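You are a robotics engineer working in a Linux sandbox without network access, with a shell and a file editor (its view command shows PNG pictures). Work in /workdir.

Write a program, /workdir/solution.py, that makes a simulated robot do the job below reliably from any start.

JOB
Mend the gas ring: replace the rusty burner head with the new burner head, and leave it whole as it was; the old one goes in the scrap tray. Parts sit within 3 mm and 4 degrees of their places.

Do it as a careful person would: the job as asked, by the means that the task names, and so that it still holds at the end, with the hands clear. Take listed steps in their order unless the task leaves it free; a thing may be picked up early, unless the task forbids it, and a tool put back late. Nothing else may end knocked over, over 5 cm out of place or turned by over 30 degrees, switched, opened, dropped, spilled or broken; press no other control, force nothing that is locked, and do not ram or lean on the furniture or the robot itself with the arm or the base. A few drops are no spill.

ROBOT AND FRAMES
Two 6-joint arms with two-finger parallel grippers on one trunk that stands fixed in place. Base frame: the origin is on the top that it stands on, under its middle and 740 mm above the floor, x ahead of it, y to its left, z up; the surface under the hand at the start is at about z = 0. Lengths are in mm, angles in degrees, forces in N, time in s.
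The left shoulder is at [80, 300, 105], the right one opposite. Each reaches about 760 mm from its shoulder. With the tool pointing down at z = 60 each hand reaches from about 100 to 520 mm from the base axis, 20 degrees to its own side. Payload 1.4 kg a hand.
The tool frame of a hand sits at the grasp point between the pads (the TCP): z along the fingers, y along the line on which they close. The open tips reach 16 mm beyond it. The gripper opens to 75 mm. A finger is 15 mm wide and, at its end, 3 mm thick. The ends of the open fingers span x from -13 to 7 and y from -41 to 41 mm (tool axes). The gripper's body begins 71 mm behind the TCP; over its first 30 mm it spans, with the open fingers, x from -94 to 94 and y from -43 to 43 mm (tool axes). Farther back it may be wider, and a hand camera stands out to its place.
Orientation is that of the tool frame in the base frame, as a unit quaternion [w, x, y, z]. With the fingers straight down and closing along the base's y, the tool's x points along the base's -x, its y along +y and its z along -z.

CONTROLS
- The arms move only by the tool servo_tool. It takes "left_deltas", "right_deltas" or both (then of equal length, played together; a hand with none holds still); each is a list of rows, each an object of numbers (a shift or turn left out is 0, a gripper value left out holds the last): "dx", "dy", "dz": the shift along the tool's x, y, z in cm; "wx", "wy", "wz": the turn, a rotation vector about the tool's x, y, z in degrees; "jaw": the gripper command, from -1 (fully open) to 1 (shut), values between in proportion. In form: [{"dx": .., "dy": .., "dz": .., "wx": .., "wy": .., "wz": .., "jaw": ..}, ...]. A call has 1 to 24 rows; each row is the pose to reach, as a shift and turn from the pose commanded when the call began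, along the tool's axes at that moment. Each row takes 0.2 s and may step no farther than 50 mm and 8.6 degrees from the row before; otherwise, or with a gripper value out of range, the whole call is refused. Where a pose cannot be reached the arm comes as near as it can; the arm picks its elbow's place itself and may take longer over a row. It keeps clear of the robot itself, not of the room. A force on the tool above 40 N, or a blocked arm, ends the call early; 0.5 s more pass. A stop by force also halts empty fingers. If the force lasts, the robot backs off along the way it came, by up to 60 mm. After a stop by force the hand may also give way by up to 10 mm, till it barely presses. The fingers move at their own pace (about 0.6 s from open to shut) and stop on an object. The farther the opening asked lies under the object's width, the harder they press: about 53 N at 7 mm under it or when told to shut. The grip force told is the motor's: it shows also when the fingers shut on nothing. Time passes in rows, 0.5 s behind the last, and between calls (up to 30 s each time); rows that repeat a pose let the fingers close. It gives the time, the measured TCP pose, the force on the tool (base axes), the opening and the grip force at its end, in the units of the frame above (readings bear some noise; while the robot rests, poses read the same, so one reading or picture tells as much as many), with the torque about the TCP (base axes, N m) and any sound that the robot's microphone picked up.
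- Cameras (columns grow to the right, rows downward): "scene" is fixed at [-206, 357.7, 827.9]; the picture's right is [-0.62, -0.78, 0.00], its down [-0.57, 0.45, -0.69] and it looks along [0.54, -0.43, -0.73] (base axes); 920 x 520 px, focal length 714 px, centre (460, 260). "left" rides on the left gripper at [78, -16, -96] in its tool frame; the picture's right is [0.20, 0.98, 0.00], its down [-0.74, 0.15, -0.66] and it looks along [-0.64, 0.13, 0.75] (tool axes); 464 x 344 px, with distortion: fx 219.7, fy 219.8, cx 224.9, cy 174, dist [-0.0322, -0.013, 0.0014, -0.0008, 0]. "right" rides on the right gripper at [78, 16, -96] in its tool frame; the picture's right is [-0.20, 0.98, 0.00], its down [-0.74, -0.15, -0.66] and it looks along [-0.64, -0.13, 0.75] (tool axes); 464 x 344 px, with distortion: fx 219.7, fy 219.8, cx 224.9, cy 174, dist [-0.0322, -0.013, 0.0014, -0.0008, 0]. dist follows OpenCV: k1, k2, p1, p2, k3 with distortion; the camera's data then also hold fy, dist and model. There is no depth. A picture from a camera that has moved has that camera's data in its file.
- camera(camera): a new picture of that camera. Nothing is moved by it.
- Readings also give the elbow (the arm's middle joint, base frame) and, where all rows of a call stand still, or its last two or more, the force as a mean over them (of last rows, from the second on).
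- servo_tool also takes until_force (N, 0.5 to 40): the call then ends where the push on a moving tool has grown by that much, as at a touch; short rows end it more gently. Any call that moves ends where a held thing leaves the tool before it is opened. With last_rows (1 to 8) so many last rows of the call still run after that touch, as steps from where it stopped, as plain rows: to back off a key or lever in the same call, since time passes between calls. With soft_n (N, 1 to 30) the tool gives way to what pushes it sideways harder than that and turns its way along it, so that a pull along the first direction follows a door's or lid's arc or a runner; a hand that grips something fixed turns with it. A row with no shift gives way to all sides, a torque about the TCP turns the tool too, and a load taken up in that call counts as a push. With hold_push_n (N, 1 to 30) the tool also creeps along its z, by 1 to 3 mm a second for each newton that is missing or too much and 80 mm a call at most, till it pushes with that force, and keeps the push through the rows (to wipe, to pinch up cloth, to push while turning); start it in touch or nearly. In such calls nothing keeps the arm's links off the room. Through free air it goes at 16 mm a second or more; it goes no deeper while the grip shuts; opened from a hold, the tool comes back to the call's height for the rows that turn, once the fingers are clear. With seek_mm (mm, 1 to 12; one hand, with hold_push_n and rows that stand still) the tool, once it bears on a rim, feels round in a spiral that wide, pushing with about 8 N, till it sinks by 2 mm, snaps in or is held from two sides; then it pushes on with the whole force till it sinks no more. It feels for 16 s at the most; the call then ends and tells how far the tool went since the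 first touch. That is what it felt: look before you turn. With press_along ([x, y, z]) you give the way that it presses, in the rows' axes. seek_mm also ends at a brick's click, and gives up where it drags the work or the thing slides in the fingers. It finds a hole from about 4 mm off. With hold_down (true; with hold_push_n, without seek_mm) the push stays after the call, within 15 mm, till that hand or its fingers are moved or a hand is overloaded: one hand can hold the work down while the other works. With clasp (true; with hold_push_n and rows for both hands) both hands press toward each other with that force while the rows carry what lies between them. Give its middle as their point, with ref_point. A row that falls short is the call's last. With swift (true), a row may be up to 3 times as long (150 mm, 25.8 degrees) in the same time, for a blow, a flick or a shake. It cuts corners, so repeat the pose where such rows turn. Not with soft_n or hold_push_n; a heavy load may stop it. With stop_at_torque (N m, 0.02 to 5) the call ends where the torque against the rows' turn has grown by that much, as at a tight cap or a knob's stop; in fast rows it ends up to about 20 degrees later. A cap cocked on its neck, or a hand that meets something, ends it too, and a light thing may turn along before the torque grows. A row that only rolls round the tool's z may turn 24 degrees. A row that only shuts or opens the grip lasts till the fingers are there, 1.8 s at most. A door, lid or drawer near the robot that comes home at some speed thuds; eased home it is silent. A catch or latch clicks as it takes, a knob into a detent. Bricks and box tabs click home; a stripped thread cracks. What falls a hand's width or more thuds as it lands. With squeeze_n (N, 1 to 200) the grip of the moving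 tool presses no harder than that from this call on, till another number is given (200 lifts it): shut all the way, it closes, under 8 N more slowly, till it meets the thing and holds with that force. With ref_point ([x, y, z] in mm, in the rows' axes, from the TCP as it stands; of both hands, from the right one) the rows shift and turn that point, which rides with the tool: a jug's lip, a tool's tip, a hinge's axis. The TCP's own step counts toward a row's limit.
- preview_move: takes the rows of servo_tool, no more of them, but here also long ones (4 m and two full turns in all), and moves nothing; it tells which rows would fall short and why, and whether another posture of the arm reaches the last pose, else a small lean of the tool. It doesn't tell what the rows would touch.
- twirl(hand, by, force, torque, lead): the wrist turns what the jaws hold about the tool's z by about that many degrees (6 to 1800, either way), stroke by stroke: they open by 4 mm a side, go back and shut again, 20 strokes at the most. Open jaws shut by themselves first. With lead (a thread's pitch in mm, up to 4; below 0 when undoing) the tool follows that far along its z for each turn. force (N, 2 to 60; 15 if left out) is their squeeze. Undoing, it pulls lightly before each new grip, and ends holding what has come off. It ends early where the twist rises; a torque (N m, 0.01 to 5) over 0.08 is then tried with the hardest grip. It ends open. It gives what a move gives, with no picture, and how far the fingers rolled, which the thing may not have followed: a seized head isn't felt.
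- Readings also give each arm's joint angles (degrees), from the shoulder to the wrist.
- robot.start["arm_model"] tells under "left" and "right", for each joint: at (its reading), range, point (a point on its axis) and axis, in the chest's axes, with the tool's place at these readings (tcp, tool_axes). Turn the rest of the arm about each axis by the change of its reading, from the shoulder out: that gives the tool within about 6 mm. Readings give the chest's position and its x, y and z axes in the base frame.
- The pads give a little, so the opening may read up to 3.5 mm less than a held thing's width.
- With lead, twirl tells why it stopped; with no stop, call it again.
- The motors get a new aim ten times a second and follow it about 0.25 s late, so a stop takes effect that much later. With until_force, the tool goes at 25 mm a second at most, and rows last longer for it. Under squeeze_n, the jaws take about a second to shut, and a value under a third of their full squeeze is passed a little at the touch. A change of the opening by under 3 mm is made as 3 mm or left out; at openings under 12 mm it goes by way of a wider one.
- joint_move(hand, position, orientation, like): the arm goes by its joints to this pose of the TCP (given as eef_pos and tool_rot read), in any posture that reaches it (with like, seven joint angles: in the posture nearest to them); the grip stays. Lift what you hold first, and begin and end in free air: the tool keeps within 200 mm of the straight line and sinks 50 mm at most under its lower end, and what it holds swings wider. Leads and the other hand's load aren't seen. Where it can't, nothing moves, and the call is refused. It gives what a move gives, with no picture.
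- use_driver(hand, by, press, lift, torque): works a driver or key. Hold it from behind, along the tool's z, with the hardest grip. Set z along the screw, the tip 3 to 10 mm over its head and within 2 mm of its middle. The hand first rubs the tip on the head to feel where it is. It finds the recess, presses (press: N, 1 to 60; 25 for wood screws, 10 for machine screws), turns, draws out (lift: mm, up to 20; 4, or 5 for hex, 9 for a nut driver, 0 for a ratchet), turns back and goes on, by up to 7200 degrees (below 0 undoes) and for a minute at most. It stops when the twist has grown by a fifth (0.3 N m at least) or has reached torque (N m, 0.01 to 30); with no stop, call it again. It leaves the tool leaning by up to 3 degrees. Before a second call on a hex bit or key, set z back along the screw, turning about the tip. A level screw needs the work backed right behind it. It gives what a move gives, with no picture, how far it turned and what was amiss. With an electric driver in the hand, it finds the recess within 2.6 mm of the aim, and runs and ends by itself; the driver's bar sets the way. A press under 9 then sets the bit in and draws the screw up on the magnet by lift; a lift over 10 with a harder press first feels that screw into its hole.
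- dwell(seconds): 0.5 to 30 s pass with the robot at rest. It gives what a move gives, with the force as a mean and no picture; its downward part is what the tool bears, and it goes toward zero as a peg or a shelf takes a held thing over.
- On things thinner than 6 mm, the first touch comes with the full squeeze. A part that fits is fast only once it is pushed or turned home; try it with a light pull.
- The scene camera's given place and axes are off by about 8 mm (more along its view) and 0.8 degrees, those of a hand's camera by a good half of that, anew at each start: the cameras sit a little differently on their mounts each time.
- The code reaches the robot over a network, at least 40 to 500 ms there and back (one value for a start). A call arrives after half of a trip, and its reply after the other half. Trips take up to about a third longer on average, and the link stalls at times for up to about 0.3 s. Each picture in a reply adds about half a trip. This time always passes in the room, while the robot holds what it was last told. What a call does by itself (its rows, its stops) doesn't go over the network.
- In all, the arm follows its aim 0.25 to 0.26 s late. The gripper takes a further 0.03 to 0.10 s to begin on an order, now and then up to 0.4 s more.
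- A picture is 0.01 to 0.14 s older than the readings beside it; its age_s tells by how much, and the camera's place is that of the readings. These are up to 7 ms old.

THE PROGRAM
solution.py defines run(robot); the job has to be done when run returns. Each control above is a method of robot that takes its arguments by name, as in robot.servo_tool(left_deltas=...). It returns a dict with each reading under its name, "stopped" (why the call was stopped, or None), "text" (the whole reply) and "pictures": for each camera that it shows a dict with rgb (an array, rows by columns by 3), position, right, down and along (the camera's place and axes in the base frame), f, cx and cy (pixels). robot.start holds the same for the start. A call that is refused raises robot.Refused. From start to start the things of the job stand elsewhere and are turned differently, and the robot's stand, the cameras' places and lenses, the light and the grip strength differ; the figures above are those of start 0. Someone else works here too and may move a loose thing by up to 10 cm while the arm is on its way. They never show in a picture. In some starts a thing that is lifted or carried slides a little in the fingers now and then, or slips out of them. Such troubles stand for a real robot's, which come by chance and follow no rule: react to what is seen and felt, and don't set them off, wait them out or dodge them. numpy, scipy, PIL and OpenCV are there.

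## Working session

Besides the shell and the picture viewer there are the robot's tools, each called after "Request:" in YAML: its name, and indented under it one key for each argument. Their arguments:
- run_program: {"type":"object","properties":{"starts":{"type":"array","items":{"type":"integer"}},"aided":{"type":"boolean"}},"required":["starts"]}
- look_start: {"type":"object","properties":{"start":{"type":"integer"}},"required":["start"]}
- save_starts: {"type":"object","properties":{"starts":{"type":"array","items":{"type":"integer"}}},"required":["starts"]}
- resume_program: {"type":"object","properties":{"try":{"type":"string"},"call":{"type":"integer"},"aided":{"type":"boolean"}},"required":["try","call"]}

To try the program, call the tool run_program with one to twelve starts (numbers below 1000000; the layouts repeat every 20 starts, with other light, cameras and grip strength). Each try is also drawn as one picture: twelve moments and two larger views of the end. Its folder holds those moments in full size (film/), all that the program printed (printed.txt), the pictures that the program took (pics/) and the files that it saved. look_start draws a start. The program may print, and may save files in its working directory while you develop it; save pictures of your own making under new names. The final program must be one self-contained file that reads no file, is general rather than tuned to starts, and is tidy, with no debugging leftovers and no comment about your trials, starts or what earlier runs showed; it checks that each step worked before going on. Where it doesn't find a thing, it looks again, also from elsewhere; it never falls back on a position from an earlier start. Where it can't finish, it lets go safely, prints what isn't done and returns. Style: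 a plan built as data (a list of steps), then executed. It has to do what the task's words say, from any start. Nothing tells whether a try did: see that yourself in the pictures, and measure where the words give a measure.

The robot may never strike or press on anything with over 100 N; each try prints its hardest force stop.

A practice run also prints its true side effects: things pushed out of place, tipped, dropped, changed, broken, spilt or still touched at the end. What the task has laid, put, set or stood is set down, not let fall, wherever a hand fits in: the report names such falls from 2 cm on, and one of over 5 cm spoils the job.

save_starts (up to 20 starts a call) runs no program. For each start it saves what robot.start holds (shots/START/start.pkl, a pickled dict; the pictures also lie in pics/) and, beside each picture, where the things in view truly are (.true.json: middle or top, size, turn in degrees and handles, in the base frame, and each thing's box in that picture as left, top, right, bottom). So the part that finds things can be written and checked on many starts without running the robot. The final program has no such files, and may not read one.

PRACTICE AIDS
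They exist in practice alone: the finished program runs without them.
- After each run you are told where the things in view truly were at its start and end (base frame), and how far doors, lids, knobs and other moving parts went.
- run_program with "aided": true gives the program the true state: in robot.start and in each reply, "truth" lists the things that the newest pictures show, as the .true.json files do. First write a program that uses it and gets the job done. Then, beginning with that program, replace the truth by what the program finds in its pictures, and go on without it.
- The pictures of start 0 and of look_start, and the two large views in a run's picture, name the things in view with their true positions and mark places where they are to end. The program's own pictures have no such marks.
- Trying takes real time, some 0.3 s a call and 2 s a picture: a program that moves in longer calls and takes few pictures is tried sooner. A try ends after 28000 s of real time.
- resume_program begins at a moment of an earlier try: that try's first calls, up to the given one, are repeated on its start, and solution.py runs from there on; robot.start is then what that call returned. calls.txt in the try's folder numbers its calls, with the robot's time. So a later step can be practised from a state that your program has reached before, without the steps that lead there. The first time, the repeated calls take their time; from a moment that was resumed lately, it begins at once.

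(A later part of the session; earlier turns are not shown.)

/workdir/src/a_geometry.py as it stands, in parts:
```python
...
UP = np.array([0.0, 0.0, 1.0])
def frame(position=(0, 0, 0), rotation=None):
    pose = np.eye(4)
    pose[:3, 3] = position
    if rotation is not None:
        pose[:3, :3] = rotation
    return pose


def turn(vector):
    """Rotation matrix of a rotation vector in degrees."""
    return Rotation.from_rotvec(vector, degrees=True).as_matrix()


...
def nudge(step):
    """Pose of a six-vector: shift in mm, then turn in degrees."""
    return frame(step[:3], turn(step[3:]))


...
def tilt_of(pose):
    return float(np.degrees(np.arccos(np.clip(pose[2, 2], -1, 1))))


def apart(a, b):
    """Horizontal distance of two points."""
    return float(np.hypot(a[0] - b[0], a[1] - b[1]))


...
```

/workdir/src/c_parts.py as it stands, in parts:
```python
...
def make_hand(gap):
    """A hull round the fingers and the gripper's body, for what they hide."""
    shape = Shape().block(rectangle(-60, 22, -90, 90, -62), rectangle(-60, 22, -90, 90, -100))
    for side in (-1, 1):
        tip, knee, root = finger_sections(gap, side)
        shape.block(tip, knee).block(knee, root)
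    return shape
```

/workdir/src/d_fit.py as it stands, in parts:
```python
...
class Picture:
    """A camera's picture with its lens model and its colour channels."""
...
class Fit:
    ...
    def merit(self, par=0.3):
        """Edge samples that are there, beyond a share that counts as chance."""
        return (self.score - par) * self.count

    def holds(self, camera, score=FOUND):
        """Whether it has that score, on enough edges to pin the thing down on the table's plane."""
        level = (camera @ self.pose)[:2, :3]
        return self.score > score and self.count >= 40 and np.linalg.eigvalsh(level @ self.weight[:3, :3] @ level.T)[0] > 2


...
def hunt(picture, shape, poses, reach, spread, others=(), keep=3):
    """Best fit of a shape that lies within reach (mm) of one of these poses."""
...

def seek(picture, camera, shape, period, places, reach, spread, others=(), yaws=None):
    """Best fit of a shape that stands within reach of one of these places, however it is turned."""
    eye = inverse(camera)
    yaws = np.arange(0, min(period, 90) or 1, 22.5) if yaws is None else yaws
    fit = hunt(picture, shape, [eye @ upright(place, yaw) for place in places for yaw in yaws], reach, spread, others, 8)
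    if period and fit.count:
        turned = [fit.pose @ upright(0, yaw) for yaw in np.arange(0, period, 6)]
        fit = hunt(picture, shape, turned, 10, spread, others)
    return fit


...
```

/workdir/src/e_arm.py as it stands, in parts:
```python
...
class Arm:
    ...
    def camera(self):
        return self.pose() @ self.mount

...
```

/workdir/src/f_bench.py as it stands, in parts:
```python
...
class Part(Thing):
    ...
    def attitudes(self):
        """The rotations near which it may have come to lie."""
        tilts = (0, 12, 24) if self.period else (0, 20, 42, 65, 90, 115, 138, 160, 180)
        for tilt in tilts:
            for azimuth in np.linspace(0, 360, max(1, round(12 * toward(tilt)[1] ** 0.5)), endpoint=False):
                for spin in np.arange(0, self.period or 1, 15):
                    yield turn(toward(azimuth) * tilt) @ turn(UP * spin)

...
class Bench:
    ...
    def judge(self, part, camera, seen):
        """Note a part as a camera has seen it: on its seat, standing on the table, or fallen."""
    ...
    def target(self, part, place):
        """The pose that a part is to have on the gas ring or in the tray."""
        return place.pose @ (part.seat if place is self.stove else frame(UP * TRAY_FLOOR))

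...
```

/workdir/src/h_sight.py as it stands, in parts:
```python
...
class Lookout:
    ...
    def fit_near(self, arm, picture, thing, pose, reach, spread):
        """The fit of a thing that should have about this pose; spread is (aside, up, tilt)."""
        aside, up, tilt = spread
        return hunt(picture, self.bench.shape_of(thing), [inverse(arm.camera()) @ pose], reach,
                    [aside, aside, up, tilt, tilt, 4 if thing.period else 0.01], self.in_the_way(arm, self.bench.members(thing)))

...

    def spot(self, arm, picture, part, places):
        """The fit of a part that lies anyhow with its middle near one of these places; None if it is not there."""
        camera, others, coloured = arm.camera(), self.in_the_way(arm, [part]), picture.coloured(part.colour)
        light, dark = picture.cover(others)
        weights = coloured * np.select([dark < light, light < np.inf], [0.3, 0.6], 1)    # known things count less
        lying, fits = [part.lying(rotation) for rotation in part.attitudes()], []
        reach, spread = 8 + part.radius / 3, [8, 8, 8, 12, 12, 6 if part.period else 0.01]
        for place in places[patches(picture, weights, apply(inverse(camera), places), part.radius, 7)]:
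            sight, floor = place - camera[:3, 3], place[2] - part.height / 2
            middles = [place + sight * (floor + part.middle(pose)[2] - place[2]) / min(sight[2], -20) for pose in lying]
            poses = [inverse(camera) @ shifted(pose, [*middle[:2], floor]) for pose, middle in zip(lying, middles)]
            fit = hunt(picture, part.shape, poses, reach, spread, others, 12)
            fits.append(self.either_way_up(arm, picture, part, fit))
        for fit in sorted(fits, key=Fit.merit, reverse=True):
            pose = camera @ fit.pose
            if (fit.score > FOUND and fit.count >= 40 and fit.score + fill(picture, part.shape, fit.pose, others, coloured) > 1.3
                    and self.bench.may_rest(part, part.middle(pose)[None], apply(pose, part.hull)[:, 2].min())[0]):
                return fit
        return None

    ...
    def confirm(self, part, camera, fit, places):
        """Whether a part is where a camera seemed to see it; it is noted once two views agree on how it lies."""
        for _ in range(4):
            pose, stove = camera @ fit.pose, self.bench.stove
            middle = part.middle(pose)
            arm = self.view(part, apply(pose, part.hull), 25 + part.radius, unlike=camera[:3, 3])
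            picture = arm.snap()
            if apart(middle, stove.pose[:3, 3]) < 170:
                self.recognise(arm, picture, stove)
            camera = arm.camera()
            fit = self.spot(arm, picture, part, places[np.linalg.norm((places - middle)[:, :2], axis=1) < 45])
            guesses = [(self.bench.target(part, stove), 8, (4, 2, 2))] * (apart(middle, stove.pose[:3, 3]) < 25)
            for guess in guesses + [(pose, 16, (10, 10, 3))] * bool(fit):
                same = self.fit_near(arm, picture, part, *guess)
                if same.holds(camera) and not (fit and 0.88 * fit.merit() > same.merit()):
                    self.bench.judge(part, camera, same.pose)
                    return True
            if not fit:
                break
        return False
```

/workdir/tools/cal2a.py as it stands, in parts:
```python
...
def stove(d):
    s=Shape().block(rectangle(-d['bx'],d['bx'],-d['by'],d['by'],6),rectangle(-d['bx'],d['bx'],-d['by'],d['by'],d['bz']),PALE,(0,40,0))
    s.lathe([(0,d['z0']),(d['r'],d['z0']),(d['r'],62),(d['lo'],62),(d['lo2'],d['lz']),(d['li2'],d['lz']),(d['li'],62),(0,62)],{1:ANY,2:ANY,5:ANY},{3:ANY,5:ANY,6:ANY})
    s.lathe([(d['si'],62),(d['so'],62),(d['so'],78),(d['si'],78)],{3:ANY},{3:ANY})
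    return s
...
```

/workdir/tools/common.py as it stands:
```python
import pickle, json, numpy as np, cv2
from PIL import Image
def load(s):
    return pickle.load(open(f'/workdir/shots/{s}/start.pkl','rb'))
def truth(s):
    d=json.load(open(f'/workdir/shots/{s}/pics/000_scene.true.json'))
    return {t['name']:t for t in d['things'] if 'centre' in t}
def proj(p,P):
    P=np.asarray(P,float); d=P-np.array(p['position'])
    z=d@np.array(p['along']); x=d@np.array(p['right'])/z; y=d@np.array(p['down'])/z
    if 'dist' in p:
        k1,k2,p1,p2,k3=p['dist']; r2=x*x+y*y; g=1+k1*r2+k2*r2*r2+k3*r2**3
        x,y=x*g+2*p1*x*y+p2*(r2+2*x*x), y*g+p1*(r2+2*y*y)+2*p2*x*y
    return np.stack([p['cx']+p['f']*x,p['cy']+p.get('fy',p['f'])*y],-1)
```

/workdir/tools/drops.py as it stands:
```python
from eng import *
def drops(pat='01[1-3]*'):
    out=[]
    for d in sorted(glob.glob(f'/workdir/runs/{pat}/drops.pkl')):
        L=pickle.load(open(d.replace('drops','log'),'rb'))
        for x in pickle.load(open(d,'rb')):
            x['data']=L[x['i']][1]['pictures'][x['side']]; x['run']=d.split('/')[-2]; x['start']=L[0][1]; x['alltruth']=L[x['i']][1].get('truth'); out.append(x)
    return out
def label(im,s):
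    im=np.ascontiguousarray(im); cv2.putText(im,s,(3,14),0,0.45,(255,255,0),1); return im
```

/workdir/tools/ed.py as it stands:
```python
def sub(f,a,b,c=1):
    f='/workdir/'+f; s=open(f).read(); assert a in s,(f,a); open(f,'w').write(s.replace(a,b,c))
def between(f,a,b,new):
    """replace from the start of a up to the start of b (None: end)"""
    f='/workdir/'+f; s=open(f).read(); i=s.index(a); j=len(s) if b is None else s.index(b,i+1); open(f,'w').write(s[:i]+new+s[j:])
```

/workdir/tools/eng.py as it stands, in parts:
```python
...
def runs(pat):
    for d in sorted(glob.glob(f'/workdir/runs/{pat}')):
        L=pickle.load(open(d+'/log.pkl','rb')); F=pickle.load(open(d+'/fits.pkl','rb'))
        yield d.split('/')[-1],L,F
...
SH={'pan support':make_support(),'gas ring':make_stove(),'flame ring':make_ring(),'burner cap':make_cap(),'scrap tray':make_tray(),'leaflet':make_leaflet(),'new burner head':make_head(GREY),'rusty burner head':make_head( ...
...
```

View /tmp/a.png

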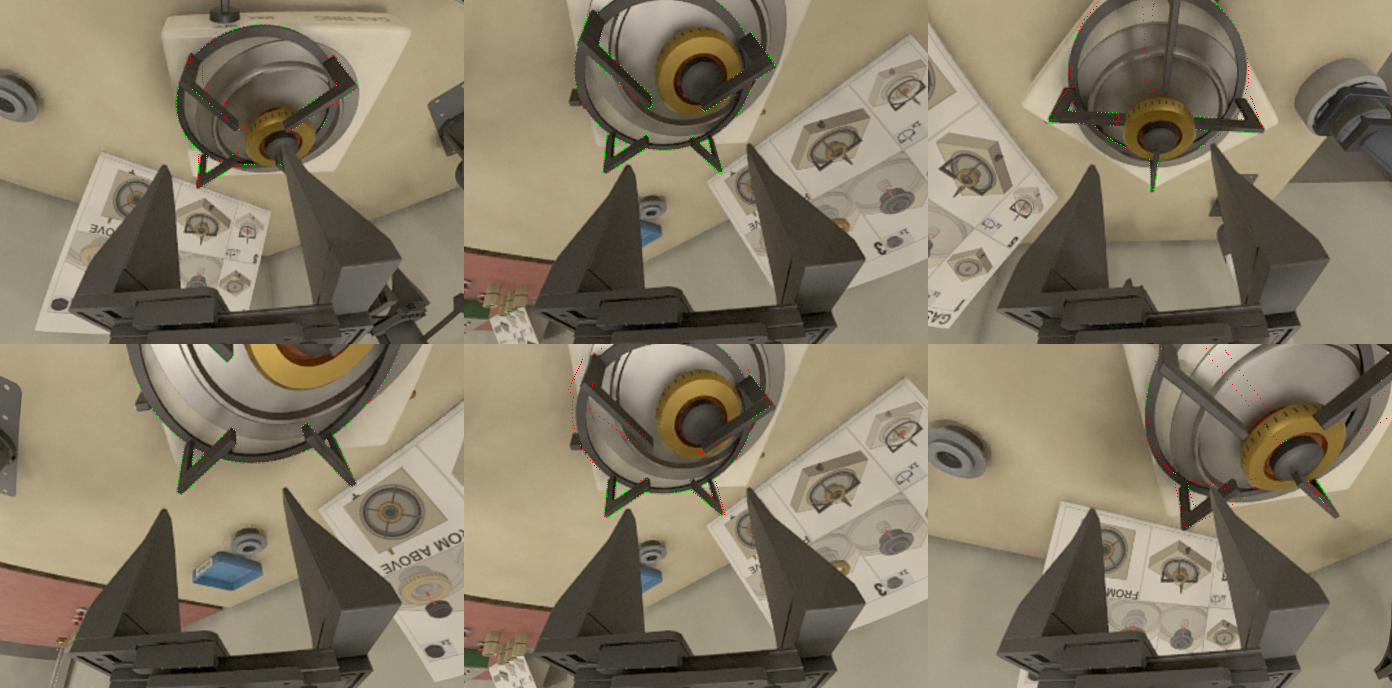

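```bash
cd /workdir/tools && export OMP_NUM_THREADS=1 OPENBLAS_NUM_THREADS=1 && cat spot.py && python - <<'EOF'
from ed import *
sub('src/d_fit.py','''def seek(picture''','''def polish(picture, shape, fit, spread, others):
    """Work a fit out of a partial match by starting afresh from poses round it."""
    steps = np.diag([0, 0, 8, 5, 5, 5])[2:]
    for _ in range(3):
        fresh = hunt(picture, shape, [fit.pose @ nudge(step) for step in (*steps, *-steps)], 10, spread, others, 10)
        if fresh.merit() < fit.merit() + 3:
            break
        fit = fresh
    return fit


def seek(picture''')
sub('src/h_sight.py','''    def spot(self, arm, picture, part, places):
        """The fit of a part that lies anyhow with its middle near one of these places; None if it is not there."""''','''    def spot(self, arm, picture, part, places, fits=()):
        """The fit of a part that lies anyhow with its middle near one of these places, or as in these fits; or None."""''')
sub('src/h_sight.py','for rotation in part.attitudes()], []','for rotation in part.attitudes()], list(fits)')
sub('src/h_sight.py','''        for fit in sorted(fits, key=Fit.merit, reverse=True):
            pose = camera @ fit.pose
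''','''        for rank, fit in enumerate(sorted(fits, key=Fit.merit, reverse=True)):
            fit = polish(picture, part.shape, fit, spread, others) if rank < 2 else fit
            pose = camera @ fit.pose
''')
between('src/h_sight.py','''            camera = arm.camera()
            fit = self.spot(''','''            if not fit:
                break''','''            camera, same = arm.camera(), self.fit_near(arm, picture, part, pose, 16, (10, 10, 3))
            fit = self.spot(arm, picture, part, places[np.linalg.norm((places - middle)[:, :2], axis=1) < 45], [same])
            guesses = [same] if fit else []
            if apart(middle, stove.pose[:3, 3]) < 25:
                guesses.insert(0, self.fit_near(arm, picture, part, self.bench.target(part, stove), 8, (4, 2, 2)))
            for guess in guesses:
                if guess.holds(camera) and not (fit and 0.88 * fit.merit() > guess.merit()):
                    self.bench.judge(part, camera, guess.pose)
                    return True
''')
EOF
sed -i 's/t=time.time(); r=job.spot(arm,pic,part,places); print(c,.->.,r and round(r.score,2)/t=time.time(); r=job.spot(arm,pic,part,places); fits+=[r]*bool(r); print(c,"->",r and round(r.score,2)/' t_spot1.py t_spot.py;  python t_spot1.py 020_start68 "pan support" 250 -41 24 26 29 32 36 38 | grep -A1 -e '->' | grep -v '^--'
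```

```text
from drops import *
import time
from multiprocessing import Pool
cv2.setNumThreads(1)
np.set_printoptions(precision=1,suppress=True,linewidth=200)
class R: pass
def job_for(x):
    r=R(); r.start=x['start']; j=Job(r); b=j.bench
    arm=j.arms[x['side']=='right']; arm.mount=x['mount']; P=x['camera']@inverse(x['mount']); arm.pose=lambda e=None:P; j.readings[x['side']+'_finger_gap']=x['gap']
    b.stack=[b.things[n] for n in x['stack']]
    for n,p in x['poses'].items(): b.things[n].pose=p
    part=b.things[x['part']]; part.pose=x['lost']; b.lose(part,x['lost'])
    for t in b.parts:
        if t is not part and t.pose is not None and t not in b.stack and t.pose[2,3]>3: t.pose=None
    return j,arm,part
D=drops()
def one(i):
    x=D[i]; j,arm,part=job_for(x); p=Picture(x['data']); t0=time.time(); t=x['truth']
    places=j.bench.resting_places(part)
    if x['tag']=='far' or not t: places=places[j.in_sight(arm,arm.pose(),part,places)]
    else: places=places[np.linalg.norm((places-t['centre'])[:,:2],axis=1)<45]
    fit=j.spot(arm,p,part,places); s=f"{i} {x['run'][-2:]} {x['part'][:12]:12s} {x['tag']:4s} true tilt {t and t['tilt']}: "
    if fit:
        W=arm.camera()@fit.pose; oth=j.in_the_way(arm,[part])
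        s+=f"sc {fit.score:.2f} n{fit.count} fill {fill(p,part.shape,fit.pose,oth,p.coloured(part.colour)):.2f} tilt {tilt_of(W):.0f} low {apply(W,part.hull)[:,2].min():.0f} err {part.middle(W)-t['centre'] if t else part.middle(W)}"
    im=draw(p,[(part.shape,fit.pose,oth)] if fit else [],1)
    return s+f' {time.time()-t0:.0f}s',label(im,f"{i} {x['part']}")
if __name__=='__main__':
    idx=eval(sys.argv[1]) if len(sys.argv)>1 else range(len(D)); ims=[]
    for s,im in Pool(2).imap(one,idx): print(s,flush=True); ims.append(im)
    sheet(ims[:16],4)
24 -> 0.86 4.5s
   0.86 n260 fill 0.89 mid [253.4 -38.1  98.3] tilt 5 yaw 37 az -90 bottom 59.8 w 86.7
26 -> 0.89 4.2s
   0.89 n294 fill 0.86 mid [252.3 -34.   99.1] tilt 6 yaw 37 az -92 bottom 58.4 w 80.4
29 -> 0.85 4.2s
   0.85 n262 fill 0.87 mid [250.6 -40.2  97.6] tilt 4 yaw 37 az -95 bottom 60.2 w 77.2
32 -> 0.93 4.3s
   0.93 n178 fill 0.89 mid [259.5 -36.6  97.8] tilt 5 yaw 37 az -101 bottom 58.5 w 84.3
36 -> 0.87 4.4s
   0.87 n296 fill 0.86 mid [252.4 -34.1  99.1] tilt 6 yaw 37 az -91 bottom 58.6 w 75.5
38 -> 0.83 6.0s
   0.83 n231 fill 0.90 mid [254.3 -33.4  97.2] tilt 5 yaw 37 az -89 bottom 58.9 w 63.8
```

```bash
cd /workdir/tools && export OMP_NUM_THREADS=1 OPENBLAS_NUM_THREADS=1 && SRC=old/v5 python spot.py > /tmp/s_old.txt; python spot.py > /tmp/s_new.txt; python - <<'EOF'
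import re,numpy as np
def P(f):
    o={}
    for l in open(f):
        m=re.match(r'(\d+) (\d+) (.{12}) (\w+)\s+true tilt (\S+): (?:sc (\S+) n(\d+) fill (\S+) tilt (\d+) low (\S+) err \[(.*)\])?',l)
        o[int(m[1])]=(m[3],m[4],m[5],m[6] and (float(m[6]),int(m[9]),round(float(np.linalg.norm([float(x) for x in m[11].split()])))))
    return o
A,B=P('/tmp/s_old.txt'),P('/tmp/s_new.txt'); print(len(A),sum(bool(a[3]) for a in A.values()),sum(bool(a[3]) for a in B.values()))
for k in A:
    a,b=A[k],B[k]
    bad=lambda x: not x[3] or x[2]=='None' or x[3][2]>15 or abs(x[3][1]-float(x[2]))>10
    if bad(a) or bad(b): print(k,*a[:3],a[3],b[3])
EOF
```

```text
52 41 44
3 flame ring   far None (0.74, 179, 390) (0.73, 180, 390)
4 rusty burner far None (0.78, 5, 228) (0.78, 5, 228)
5 new burner h far None None None
6 burner cap   far 21 None None
9 burner cap   far 180 None None
10 burner cap   near 180 None None
11 burner cap   side 180 None None
15 rusty burner far 4 None None
16 rusty burner near 4 None None
17 rusty burner side 4 None None
18 new burner h far None (0.81, 179, 400) (0.84, 179, 400)
19 burner cap   far 180 (0.7, 178, 21) (0.75, 178, 21)
20 burner cap   near 180 (0.68, 179, 22) (0.71, 179, 21)
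21 burner cap   side 180 (0.81, 179, 19) (0.81, 179, 19)
22 flame ring   far None (0.78, 179, 471) (0.79, 179, 471)
23 rusty burner far None (0.76, 4, 221) (0.76, 4, 221)
24 new burner h far None (0.82, 1, 131) (0.82, 1, 131)
27 pan support  side 24 None (0.87, 25, 6)
28 burner cap   far 0 None (0.66, 161, 94)
30 burner cap   side 0 (0.84, 1, 5) (0.7, 179, 7)
42 burner cap   side 2 (0.74, 179, 3) (0.68, 179, 3)
43 flame ring   far 67 (0.69, 68, 4) (0.67, 39, 3)
45 flame ring   side 67 None (0.75, 66, 2)
```

```bash
cd /workdir/tools && export OMP_NUM_THREADS=1 OPENBLAS_NUM_THREADS=1 && python spot.py '[6,9,10,11,15,16,17,28,30,42,43,45]' | cut -c1-130
```

```text
6 22 burner cap   far  true tilt 21:  7s
9 23 burner cap   far  true tilt 180:  6s
10 23 burner cap   near true tilt 180:  6s
11 23 burner cap   side true tilt 180:  7s
15 23 rusty burner far  true tilt 4:  6s
16 23 rusty burner near true tilt 4:  6s
17 23 rusty burner side true tilt 4:  6s
28 26 burner cap   far  true tilt 0: sc 0.66 n61 fill 0.75 tilt 161 low 60 err [-60.   35.9  62.1] 6s
30 26 burner cap   side true tilt 0: sc 0.70 n139 fill 0.99 tilt 179 low 5 err [-4.   1.3  5.3] 6s
42 27 burner cap   side true tilt 2: sc 0.68 n62 fill 0.89 tilt 179 low 64 err [-0.7 -2.7  2. ] 6s
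43 27 flame ring   far  true tilt 67: sc 0.67 n98 fill 0.71 tilt 39 low 7 err [ 3.3 -0.3 -0.7] 5s
45 27 flame ring   side true tilt 67: sc 0.75 n110 fill 0.89 tilt 66 low 0 err [0.9 1.1 0.6] 6s
```

View /tmp/a.png

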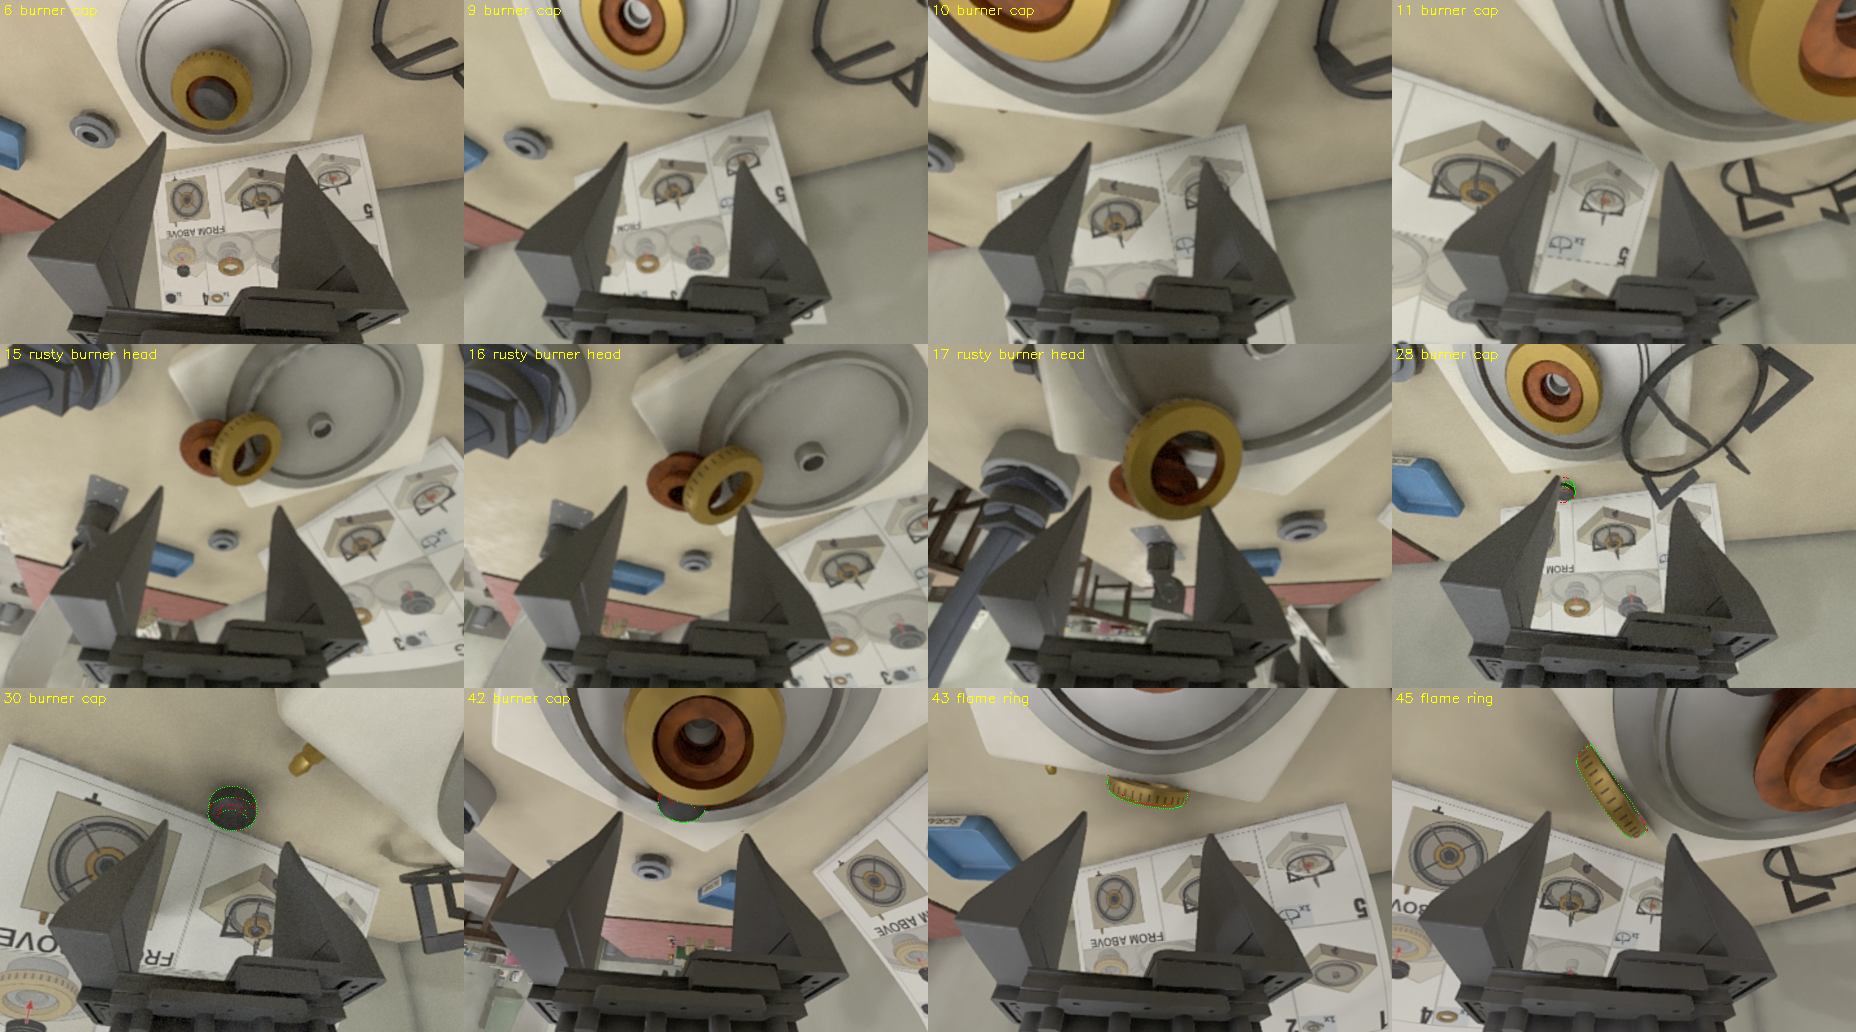

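```bash
cd /workdir/tools && export OMP_NUM_THREADS=1 OPENBLAS_NUM_THREADS=1 && cat > t_flip.py <<'EOF'
from eng import *
name=sys.argv[1]; sh=SH[name]; H=sh.corners[:,2].max(); R=[]
for pat in ('013*','014*','015*','016*','017*','018*','020*'):
  for run,L,F in runs(pat):
    seen={}
    for x in F:
        if x[1]==name and x[-1] in('recognise','check','confirm') and x[3]>0.55 and x[4]>50: seen.setdefault(x[0],x)
    for x in seen.values():
        rep=L[x[0]][1]; h=list(rep['pictures'])[0]; pic=Picture(rep['pictures'][h]); W=pic.told@x[2]
        if W[2,3]>45 or 15<tilt_of(W)<165: continue
        gap=next(r[h+'_finger_gap'] for _,r in L[x[0]::-1] if h+'_finger_gap' in r)
        oth=[(make_hand(gap) if n=='hand' else SH[n],p) for n,p in x[5]]
        if tilt_of(W)<90 and len(R)>30 and (x[0]%3): continue
        a=hunt(pic,sh,[x[2]],6,[8,8,8,12,12,.01],oth); b=hunt(pic,sh,[a.pose@frame(UP*(H+2),turn([180,0,0]))],6,[8,8,8,12,12,.01],oth)
        if 'polish' in globals(): b=polish(pic,sh,b,[8,8,8,12,12,.01],oth)
        R.append((tilt_of(W)>90,a.score,a.count,b.score,b.count,run,x[0]))
A=np.array([r[:5] for r in R],float)
for up in (0,1):
    a=A[A[:,0]==up]
    if not len(a): continue
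    print('true upside down' if up else 'true upright',len(a),'median',np.median(a[:,1:],0).round(2))
    for par in (0.3,0.45,0.55,0.65): print('  par',par,np.sort((a[:,1]-par)*a[:,2]-(a[:,3]-par)*a[:,4])[:8].round(0))
EOF
python t_flip.py "burner cap" > /tmp/f1.txt & python t_flip.py "flame ring" > /tmp/f2.txt; wait; cat /tmp/f1.txt /tmp/f2.txt
```

```text
true upright 58 median [  0.9  95.    0.7 123. ]
  par 0.3 [-2.  0.  0.  1.  4.  4.  5.  5.]
  par 0.45 [0. 0. 4. 7. 8. 9. 9. 9.]
  par 0.55 [ 0.  0.  7. 11. 11. 11. 12. 12.]
  par 0.65 [ 0.  0. 11. 14. 14. 15. 15. 15.]
true upside down 10 median [  0.74 121.5    0.73  97.5 ]
  par 0.3 [-0.  3.  7. 10. 11. 15. 16. 16.]
  par 0.45 [-0.  1.  3.  7.  8. 10. 11. 12.]
  par 0.55 [-0. -0.  1.  5.  6.  6.  9.  9.]
  par 0.65 [-2. -2. -0.  2.  3.  5.  6.  7.]
true upright 64 median [  0.89 179.     0.48 202.  ]
  par 0.3 [28. 53. 54. 55. 58. 58. 59. 59.]
  par 0.45 [28. 59. 59. 59. 60. 62. 62. 63.]
  par 0.55 [29. 61. 62. 62. 62. 63. 64. 65.]
  par 0.65 [30. 63. 63. 64. 65. 66. 67. 67.]
true upside down 29 median [  0.72 202.     0.51 171.  ]
  par 0.3 [ 3. 45. 48. 48. 48. 49. 49. 49.]
  par 0.45 [-0. 39. 42. 42. 43. 43. 44. 44.]
  par 0.55 [-3. 35. 37. 38. 39. 40. 41. 41.]
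  par 0.65 [-5. 31. 33. 33. 36. 37. 38. 38.]
```

```bash
cd /workdir; wc -l src/*.py; cat tools/mk.sh
```

```text
   92 src/a_geometry.py
  115 src/b_shapes.py
   85 src/c_parts.py
  247 src/d_fit.py
  207 src/e_arm.py
  236 src/f_bench.py
  169 src/g_plan.py
  283 src/h_sight.py
  265 src/i_job.py
 1699 total
#!/bin/bash
# mk.sh [extra files]: build solution.py
cd /workdir; cat src/[a-z]_*.py "$@" > solution.py; python -m py_compile solution.py
```

```bash
cd /workdir; cat src/a_geometry.py src/b_shapes.py src/c_parts.py
```

```text
from collections import Counter, namedtuple
from contextlib import suppress
from dataclasses import dataclass
from functools import cache
from itertools import islice, product, takewhile

import cv2
import numpy as np
from scipy.linalg import block_diag
from scipy.spatial.transform import Rotation

# ---------------------------------------------------------------- geometry

UP = np.array([0.0, 0.0, 1.0])


def frame(position=(0, 0, 0), rotation=None):
    pose = np.eye(4)
    pose[:3, 3] = position
    if rotation is not None:
        pose[:3, :3] = rotation
    return pose


def turn(vector):
    """Rotation matrix of a rotation vector in degrees."""
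    return Rotation.from_rotvec(vector, degrees=True).as_matrix()


def turn_of(rotation):
    return Rotation.from_matrix(rotation).as_rotvec(degrees=True)


def upright(position, yaw=0.0):
    return frame(position, turn(UP * yaw))


def inverse(pose):
    return frame(-pose[:3, :3].T @ pose[:3, 3], pose[:3, :3].T)


def apply(pose, points):
    return np.asarray(points, float) @ pose[:3, :3].T + pose[:3, 3]


def nudge(step):
    """Pose of a six-vector: shift in mm, then turn in degrees."""
    return frame(step[:3], turn(step[3:]))


def nudge_of(pose):
    return np.r_[pose[:3, 3], turn_of(pose[:3, :3])]


def shifted(pose, shift):
    return frame(pose[:3, 3] + shift, pose[:3, :3])


def unit(vectors):
    vectors = np.asarray(vectors, float)
    return vectors / np.maximum(np.linalg.norm(vectors, axis=-1, keepdims=True), 1e-9)


def heading(vector):
    return float(np.degrees(np.arctan2(vector[1], vector[0])))


def toward(angle):
    return np.array([np.cos(np.radians(angle)), np.sin(np.radians(angle)), 0.0])


def wrap(angle, period=360.0):
    return (angle + period / 2) % period - period / 2


def tilt_of(pose):
    return float(np.degrees(np.arccos(np.clip(pose[2, 2], -1, 1))))


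def apart(a, b):
    """Horizontal distance of two points."""
    return float(np.hypot(a[0] - b[0], a[1] - b[1]))


def grid(xs, ys, z=0.0):
    x, y = np.meshgrid(xs, ys, indexing="ij")
    return np.c_[x.ravel(), y.ravel(), np.full(x.size, z)]


def circle(radius, count, z=0.0):
    angle = np.arange(count) * 2 * np.pi / count
    return np.c_[radius * np.cos(angle), radius * np.sin(angle), np.full(count, z)]


# ---------------------------------------------------------------- shapes

# Colour channels as weights of red, green and blue; the last three are blind to the tan of a table.
BRIGHTNESS, WARMTH, GOLDNESS, REDNESS, BLUENESS = range(5)
CHANNELS = np.array([[1 / 3, 1 / 3, 1 / 3], [1, 1, -2], [0.44, 0.48, -1.23], [1.32, -1.44, 0], [-0.8, 0, 0.8]], np.float32)
# How an edge shows: (channel, sign of the step going outward; 0 for either sign).
DARK, PALE, ANY = (BRIGHTNESS, 1), (BRIGHTNESS, -1), (BRIGHTNESS, 0)
GREY, BRASS, RUST, BLUE = (WARMTH, 1), (GOLDNESS, -1), (REDNESS, -1), (BLUENESS, -1)
EDGE = np.dtype([("point", float, 3), ("tangent", float, 3), ("faces", float, (2, 3)),
                 ("channel", int), ("sign", int), ("outline", bool)])


class Shape:
    """A rigid thing: sample points on its edges, and the solids that hide what lies behind."""

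    def __init__(self):
        self.edges, self.corners = np.zeros(0, EDGE), np.zeros((0, 3))
        self.lathes, self.blocks = [], []

    def _edge(self, points, tangents, faces, look, outline):
        edges = np.zeros(len(points), EDGE)
        edges["point"], edges["tangent"], edges["outline"] = points, tangents, outline
        edges["faces"][:, 0], edges["faces"][:, 1] = faces
        edges["channel"], edges["sign"] = look
        self.edges = np.concatenate([self.edges, edges])

    def lathe(self, profile, outlines, creases=(), flanks=(), dark=False):
        """Add a solid of revolution; its (r, z) corners run counter-clockwise.

        Outlines count only where they bound the solid in the picture, creases only inside it.
        A flank is the side that begins at an outline; it counts where it is seen in profile.
        """
        profile = np.array(profile, float)
        low, high, reach = profile[:, 1].min(), profile[:, 1].max(), profile[:, 0].max()
        inside = np.zeros((int(4 * (high - low)) + 2, int(4 * reach) + 3), np.uint8)
        cv2.fillPoly(inside, [np.round(4 * (profile - [0, low])).astype(np.int32)], 1)
        self.lathes.append((inside.astype(bool), low, high, reach, dark))
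        self.corners = np.vstack([self.corners, *(circle(radius, 24, height) for radius, height in profile)])
        sides = unit(np.roll(profile, -1, 0) - profile)
        for outline, looks in ((True, outlines), (False, dict.fromkeys(creases, ANY))):
            for index, look in looks.items():
                radius, height = profile[index]
                radial = circle(1, 40 if radius < 15 else 64 if radius < 30 else 96 if radius < 60 else 144)
                faces = [radial * dz - UP * dr for dr, dz in (sides[index - 1], sides[index])]
                self._edge(radial * radius + UP * height, np.cross(UP, radial), faces, look, outline)
        radial = circle(1, 36)
        for index in flanks:
            (dr, dz), ends = sides[index], profile[index:index + 2]
            faces = [radial @ turn(UP * angle) * dz - UP * dr for angle in (-5, 5)]
            for radius, height in np.linspace(*ends, int(np.linalg.norm(ends[1] - ends[0]) / 2) + 2)[1:-1]:
                self._edge(radial * radius + UP * height, radial * dr + UP * dz, faces, outlines[index], True)
        return self

    def block(self, first, second, look=None, counts=(0, 0, 0), trim=0.0):
        """Add the convex solid between two quadrilaterals.

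        counts: samples on each side of the first, of the second, and between them; trim: rounded corners.
        """
        corners = np.array([*first, *second], float)
        self.corners = np.vstack([self.corners, corners])
        quads = [(0, 1, 2, 3), (4, 5, 6, 7)] + [(i, (i + 1) % 4, (i + 1) % 4 + 4, i + 4) for i in range(4)]
        middles = np.array([corners[list(q)].mean(0) for q in quads])
        normals = unit([np.cross(corners[c] - corners[a], corners[d] - corners[b]) for a, b, c, d in quads])
        normals *= np.sign(np.sum(normals * (middles - corners.mean(0)), 1))[:, None]
        self.blocks.append((normals, np.sum(normals * middles, 1), look == DARK))
        for i in range(4):
            j = (i + 1) % 4
            lines = ((i, j, 0, i + 2), (i + 4, j + 4, 1, i + 2), (i, i + 4, i + 2, (i - 1) % 4 + 2))
            for count, (a, b, *faces) in zip(counts, lines):
                if count:
                    along = unit(corners[b] - corners[a])
                    points = np.linspace(corners[a] + trim * along, corners[b] - trim * along, 2 * count + 1)[1::2]
                    self._edge(points, along, normals[faces], look, True)
        return self

    def meets(self, starts, rays):
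        """How far rays go till they meet the thing: its other solids (first row) and its dark ones (second row)."""
        first = np.full((2, len(starts)), np.inf)
        for normals, offsets, dark in self.blocks:
            room, rate = offsets - starts @ normals.T, rays @ normals.T
            when = room / np.where(np.abs(rate) < 1e-9, 1e-9, rate)
            enter = np.where(rate < 0, when, 0).max(1).clip(0)
            enter[enter >= np.where(rate >= 0, when, np.inf).min(1)] = np.inf
            first[int(dark)] = np.minimum(first[int(dark)], enter)
        for inside, low, high, reach, dark in self.lathes:
            rise = np.where(np.abs(rays[:, 2]) < 1e-3, 1e-3, rays[:, 2])
            ends = np.sort((np.array([low, high]) - starts[:, 2:]) / rise[:, None], 1)
            level = np.maximum(np.linalg.norm(rays[:, :2], axis=1, keepdims=True), 1e-3)
            nearest = -np.sum(starts[:, :2] * rays[:, :2], 1, keepdims=True) / level ** 2
            ends = np.clip(ends, nearest - reach / level, nearest + reach / level).clip(0)
            steps = ends[:, :1] + (ends[:, 1:] - ends[:, :1]) * np.linspace(0.01, 0.99, 30)
            path = starts[:, None] + steps[..., None] * rays[:, None]
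            row = np.round(4 * (path[..., 2] - low)).astype(int).clip(0, inside.shape[0] - 1)
            column = np.round(4 * np.hypot(path[..., 0], path[..., 1])).astype(int).clip(0, inside.shape[1] - 1)
            met = inside[row, column] & (ends[:, 1:] > ends[:, :1])
            first[int(dark)] = np.minimum(first[int(dark)], np.where(met, steps, np.inf).min(1))
        return first


def rectangle(x0, x1, y0, y1, z):
    return np.array([[x0, y0, z], [x1, y0, z], [x1, y1, z], [x0, y1, z]], float)


def joined(members):
    """One shape out of (shape, height) pairs on a common axis."""
    whole = Shape()
    for shape, height in members:
        edges = shape.edges.copy()
        edges["point"] += UP * height
        whole.edges = np.concatenate([whole.edges, edges])
        whole.blocks += [(normals, offsets + normals[:, 2] * height, dark) for normals, offsets, dark in shape.blocks]
        whole.lathes += [(inside, low + height, high + height, *rest) for inside, low, high, *rest in shape.lathes]
    return whole


# ---------------------------------------------------------------- how the things are made
# Each has its origin on its axis, at the height of its underside.

def make_support():
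    shape = Shape().lathe([(80, 0), (90, 0), (90, 7), (80, 7)], {1: DARK, 2: DARK}, dark=True)
    for angle in (45, 135, 225, 315):
        spin = turn(UP * angle).T
        inner, outer = ([(r, -2.2, 49), (r, 2.2, 49), (r, 2.2, 62), (r, -2.2, 62)] @ spin for r in (31.4, 94.9))
        shape.block(inner, outer, DARK, (3, 3, 18))
        foot, top = (rectangle(83.8, 94.9, -2.2, 2.2, z) @ spin for z in (7, 49))
        shape.block(foot, top, DARK, (0, 0, 12))
    return shape


def make_stove():
    shape = Shape().block(*(rectangle(-120, 120, -109.6, 109.6, z) for z in (6, 57.3)), PALE, (0, 40, 0), 8)
    drip_tray = [(0, 58), (100, 58), (100, 62), (79, 62), (77, 70), (75.6, 70), (72.8, 62), (0, 62)]
    shape.lathe(drip_tray, {1: ANY, 2: ANY}, (5, 6))
    return shape.lathe([(8.9, 62), (11.5, 62), (11.5, 78), (8.9, 78)], {3: ANY}, (3,))


def make_head(look):
    profile = [(12.8, 0), (26, 0), (26, 21), (36, 21), (36, 24), (24, 24), (24, 31), (22, 33), (14.4, 33), (12.8, 31.4)]
    outlines = {0: ANY, 9: ANY} | dict.fromkeys((1, 3, 4, 5, 6, 7), look)
    return Shape().lathe(profile, outlines, (0, 1, 2, 6, 7, 9), (1, 5), dark=True)


def make_ring():
    profile = [(26.2, 0), (40, 0), (40, 8), (37.1, 15), (25, 15)]
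    return Shape().lathe(profile, dict.fromkeys(range(5), BRASS), (0, 1, 4), (1, 2), dark=True)


def make_cap():
    profile = [(0, 0), (10.4, 0), (11.9, 1.7), (11.9, 7), (19, 7), (19, 18.4), (0, 22)]
    return Shape().lathe(profile, dict.fromkeys((1, 2, 4, 5), DARK), (2, 3, 4, 5), (2, 4), dark=True)


def make_tray():
    shape = Shape()
    for angle in range(0, 360, 90):
        shape.block(*(rectangle(62, 65, -53, 53, z) @ turn(UP * angle) for z in (0, 32)))
    sides = Shape().block(*(rectangle(-65, 65, -65, 65, z) for z in (0, 32)), BLUE, (0, 24, 0), 12).edges
    corners = Shape().lathe([(0, 9), (12, 9), (12, 32), (0, 32)], {1: BLUE, 2: BLUE}, flanks=[1]).edges
    corners["point"][:, :2] += np.copysign(53, corners["point"][:, :2])
    shape.edges = np.concatenate([sides, corners[corners["point"][:, 2] > 9]])
    return shape


def make_leaflet():
    """A board that leans back along +y, with its origin in the middle of its foot."""
    front = np.array([[-210, 0, 0], [210, 0, 0], [210, 150, 265], [-210, 150, 265]], float)
    return Shape().block(front, front + [0, 3, -1], PALE, (40, 40, 0))


def make_fingers(gap):
    """The fingertips as the hand's camera sees them, in the tool's frame."""
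    def section(side, z, thickness, back_z):
        front, back = (side * (gap / 2 - 0.28 + 0.048 * (16 - v)) for v in (z, back_z))
        x, out = -3.8 - 0.887 * (16 - back_z), side * thickness
        return [(x, back, back_z), (6, front, z), (6, front + out, z), (x, back + out, back_z)]

    shape = Shape()
    for side in (-1, 1):
        knee = section(side, -10.7, 6.58, -10.7)
        shape.block(section(side, 16, 3.04, 14.5), knee, DARK, (3, 0, 10))
        shape.block(knee, section(side, -28.8, 13.2, -28.8), DARK, (0, 0, 18))
    return shape


def finger_sections(gap, side):
    """Cross-sections of a hull round one finger, from its tip to its root."""
    inner = side * (gap / 2 - 1.2)
    return [rectangle(-5 - 0.887 * (16 - z), 7, inner, inner + side * thickness, z)
            for z, thickness in ((17, 5), (-10, 10), (-66, 30))]


def make_hand(gap):
    """A hull round the fingers and the gripper's body, for what they hide."""
    shape = Shape().block(rectangle(-60, 22, -90, 90, -62), rectangle(-60, 22, -90, 90, -100))
    for side in (-1, 1):
        tip, knee, root = finger_sections(gap, side)
        shape.block(tip, knee).block(knee, root)
    return shape
```

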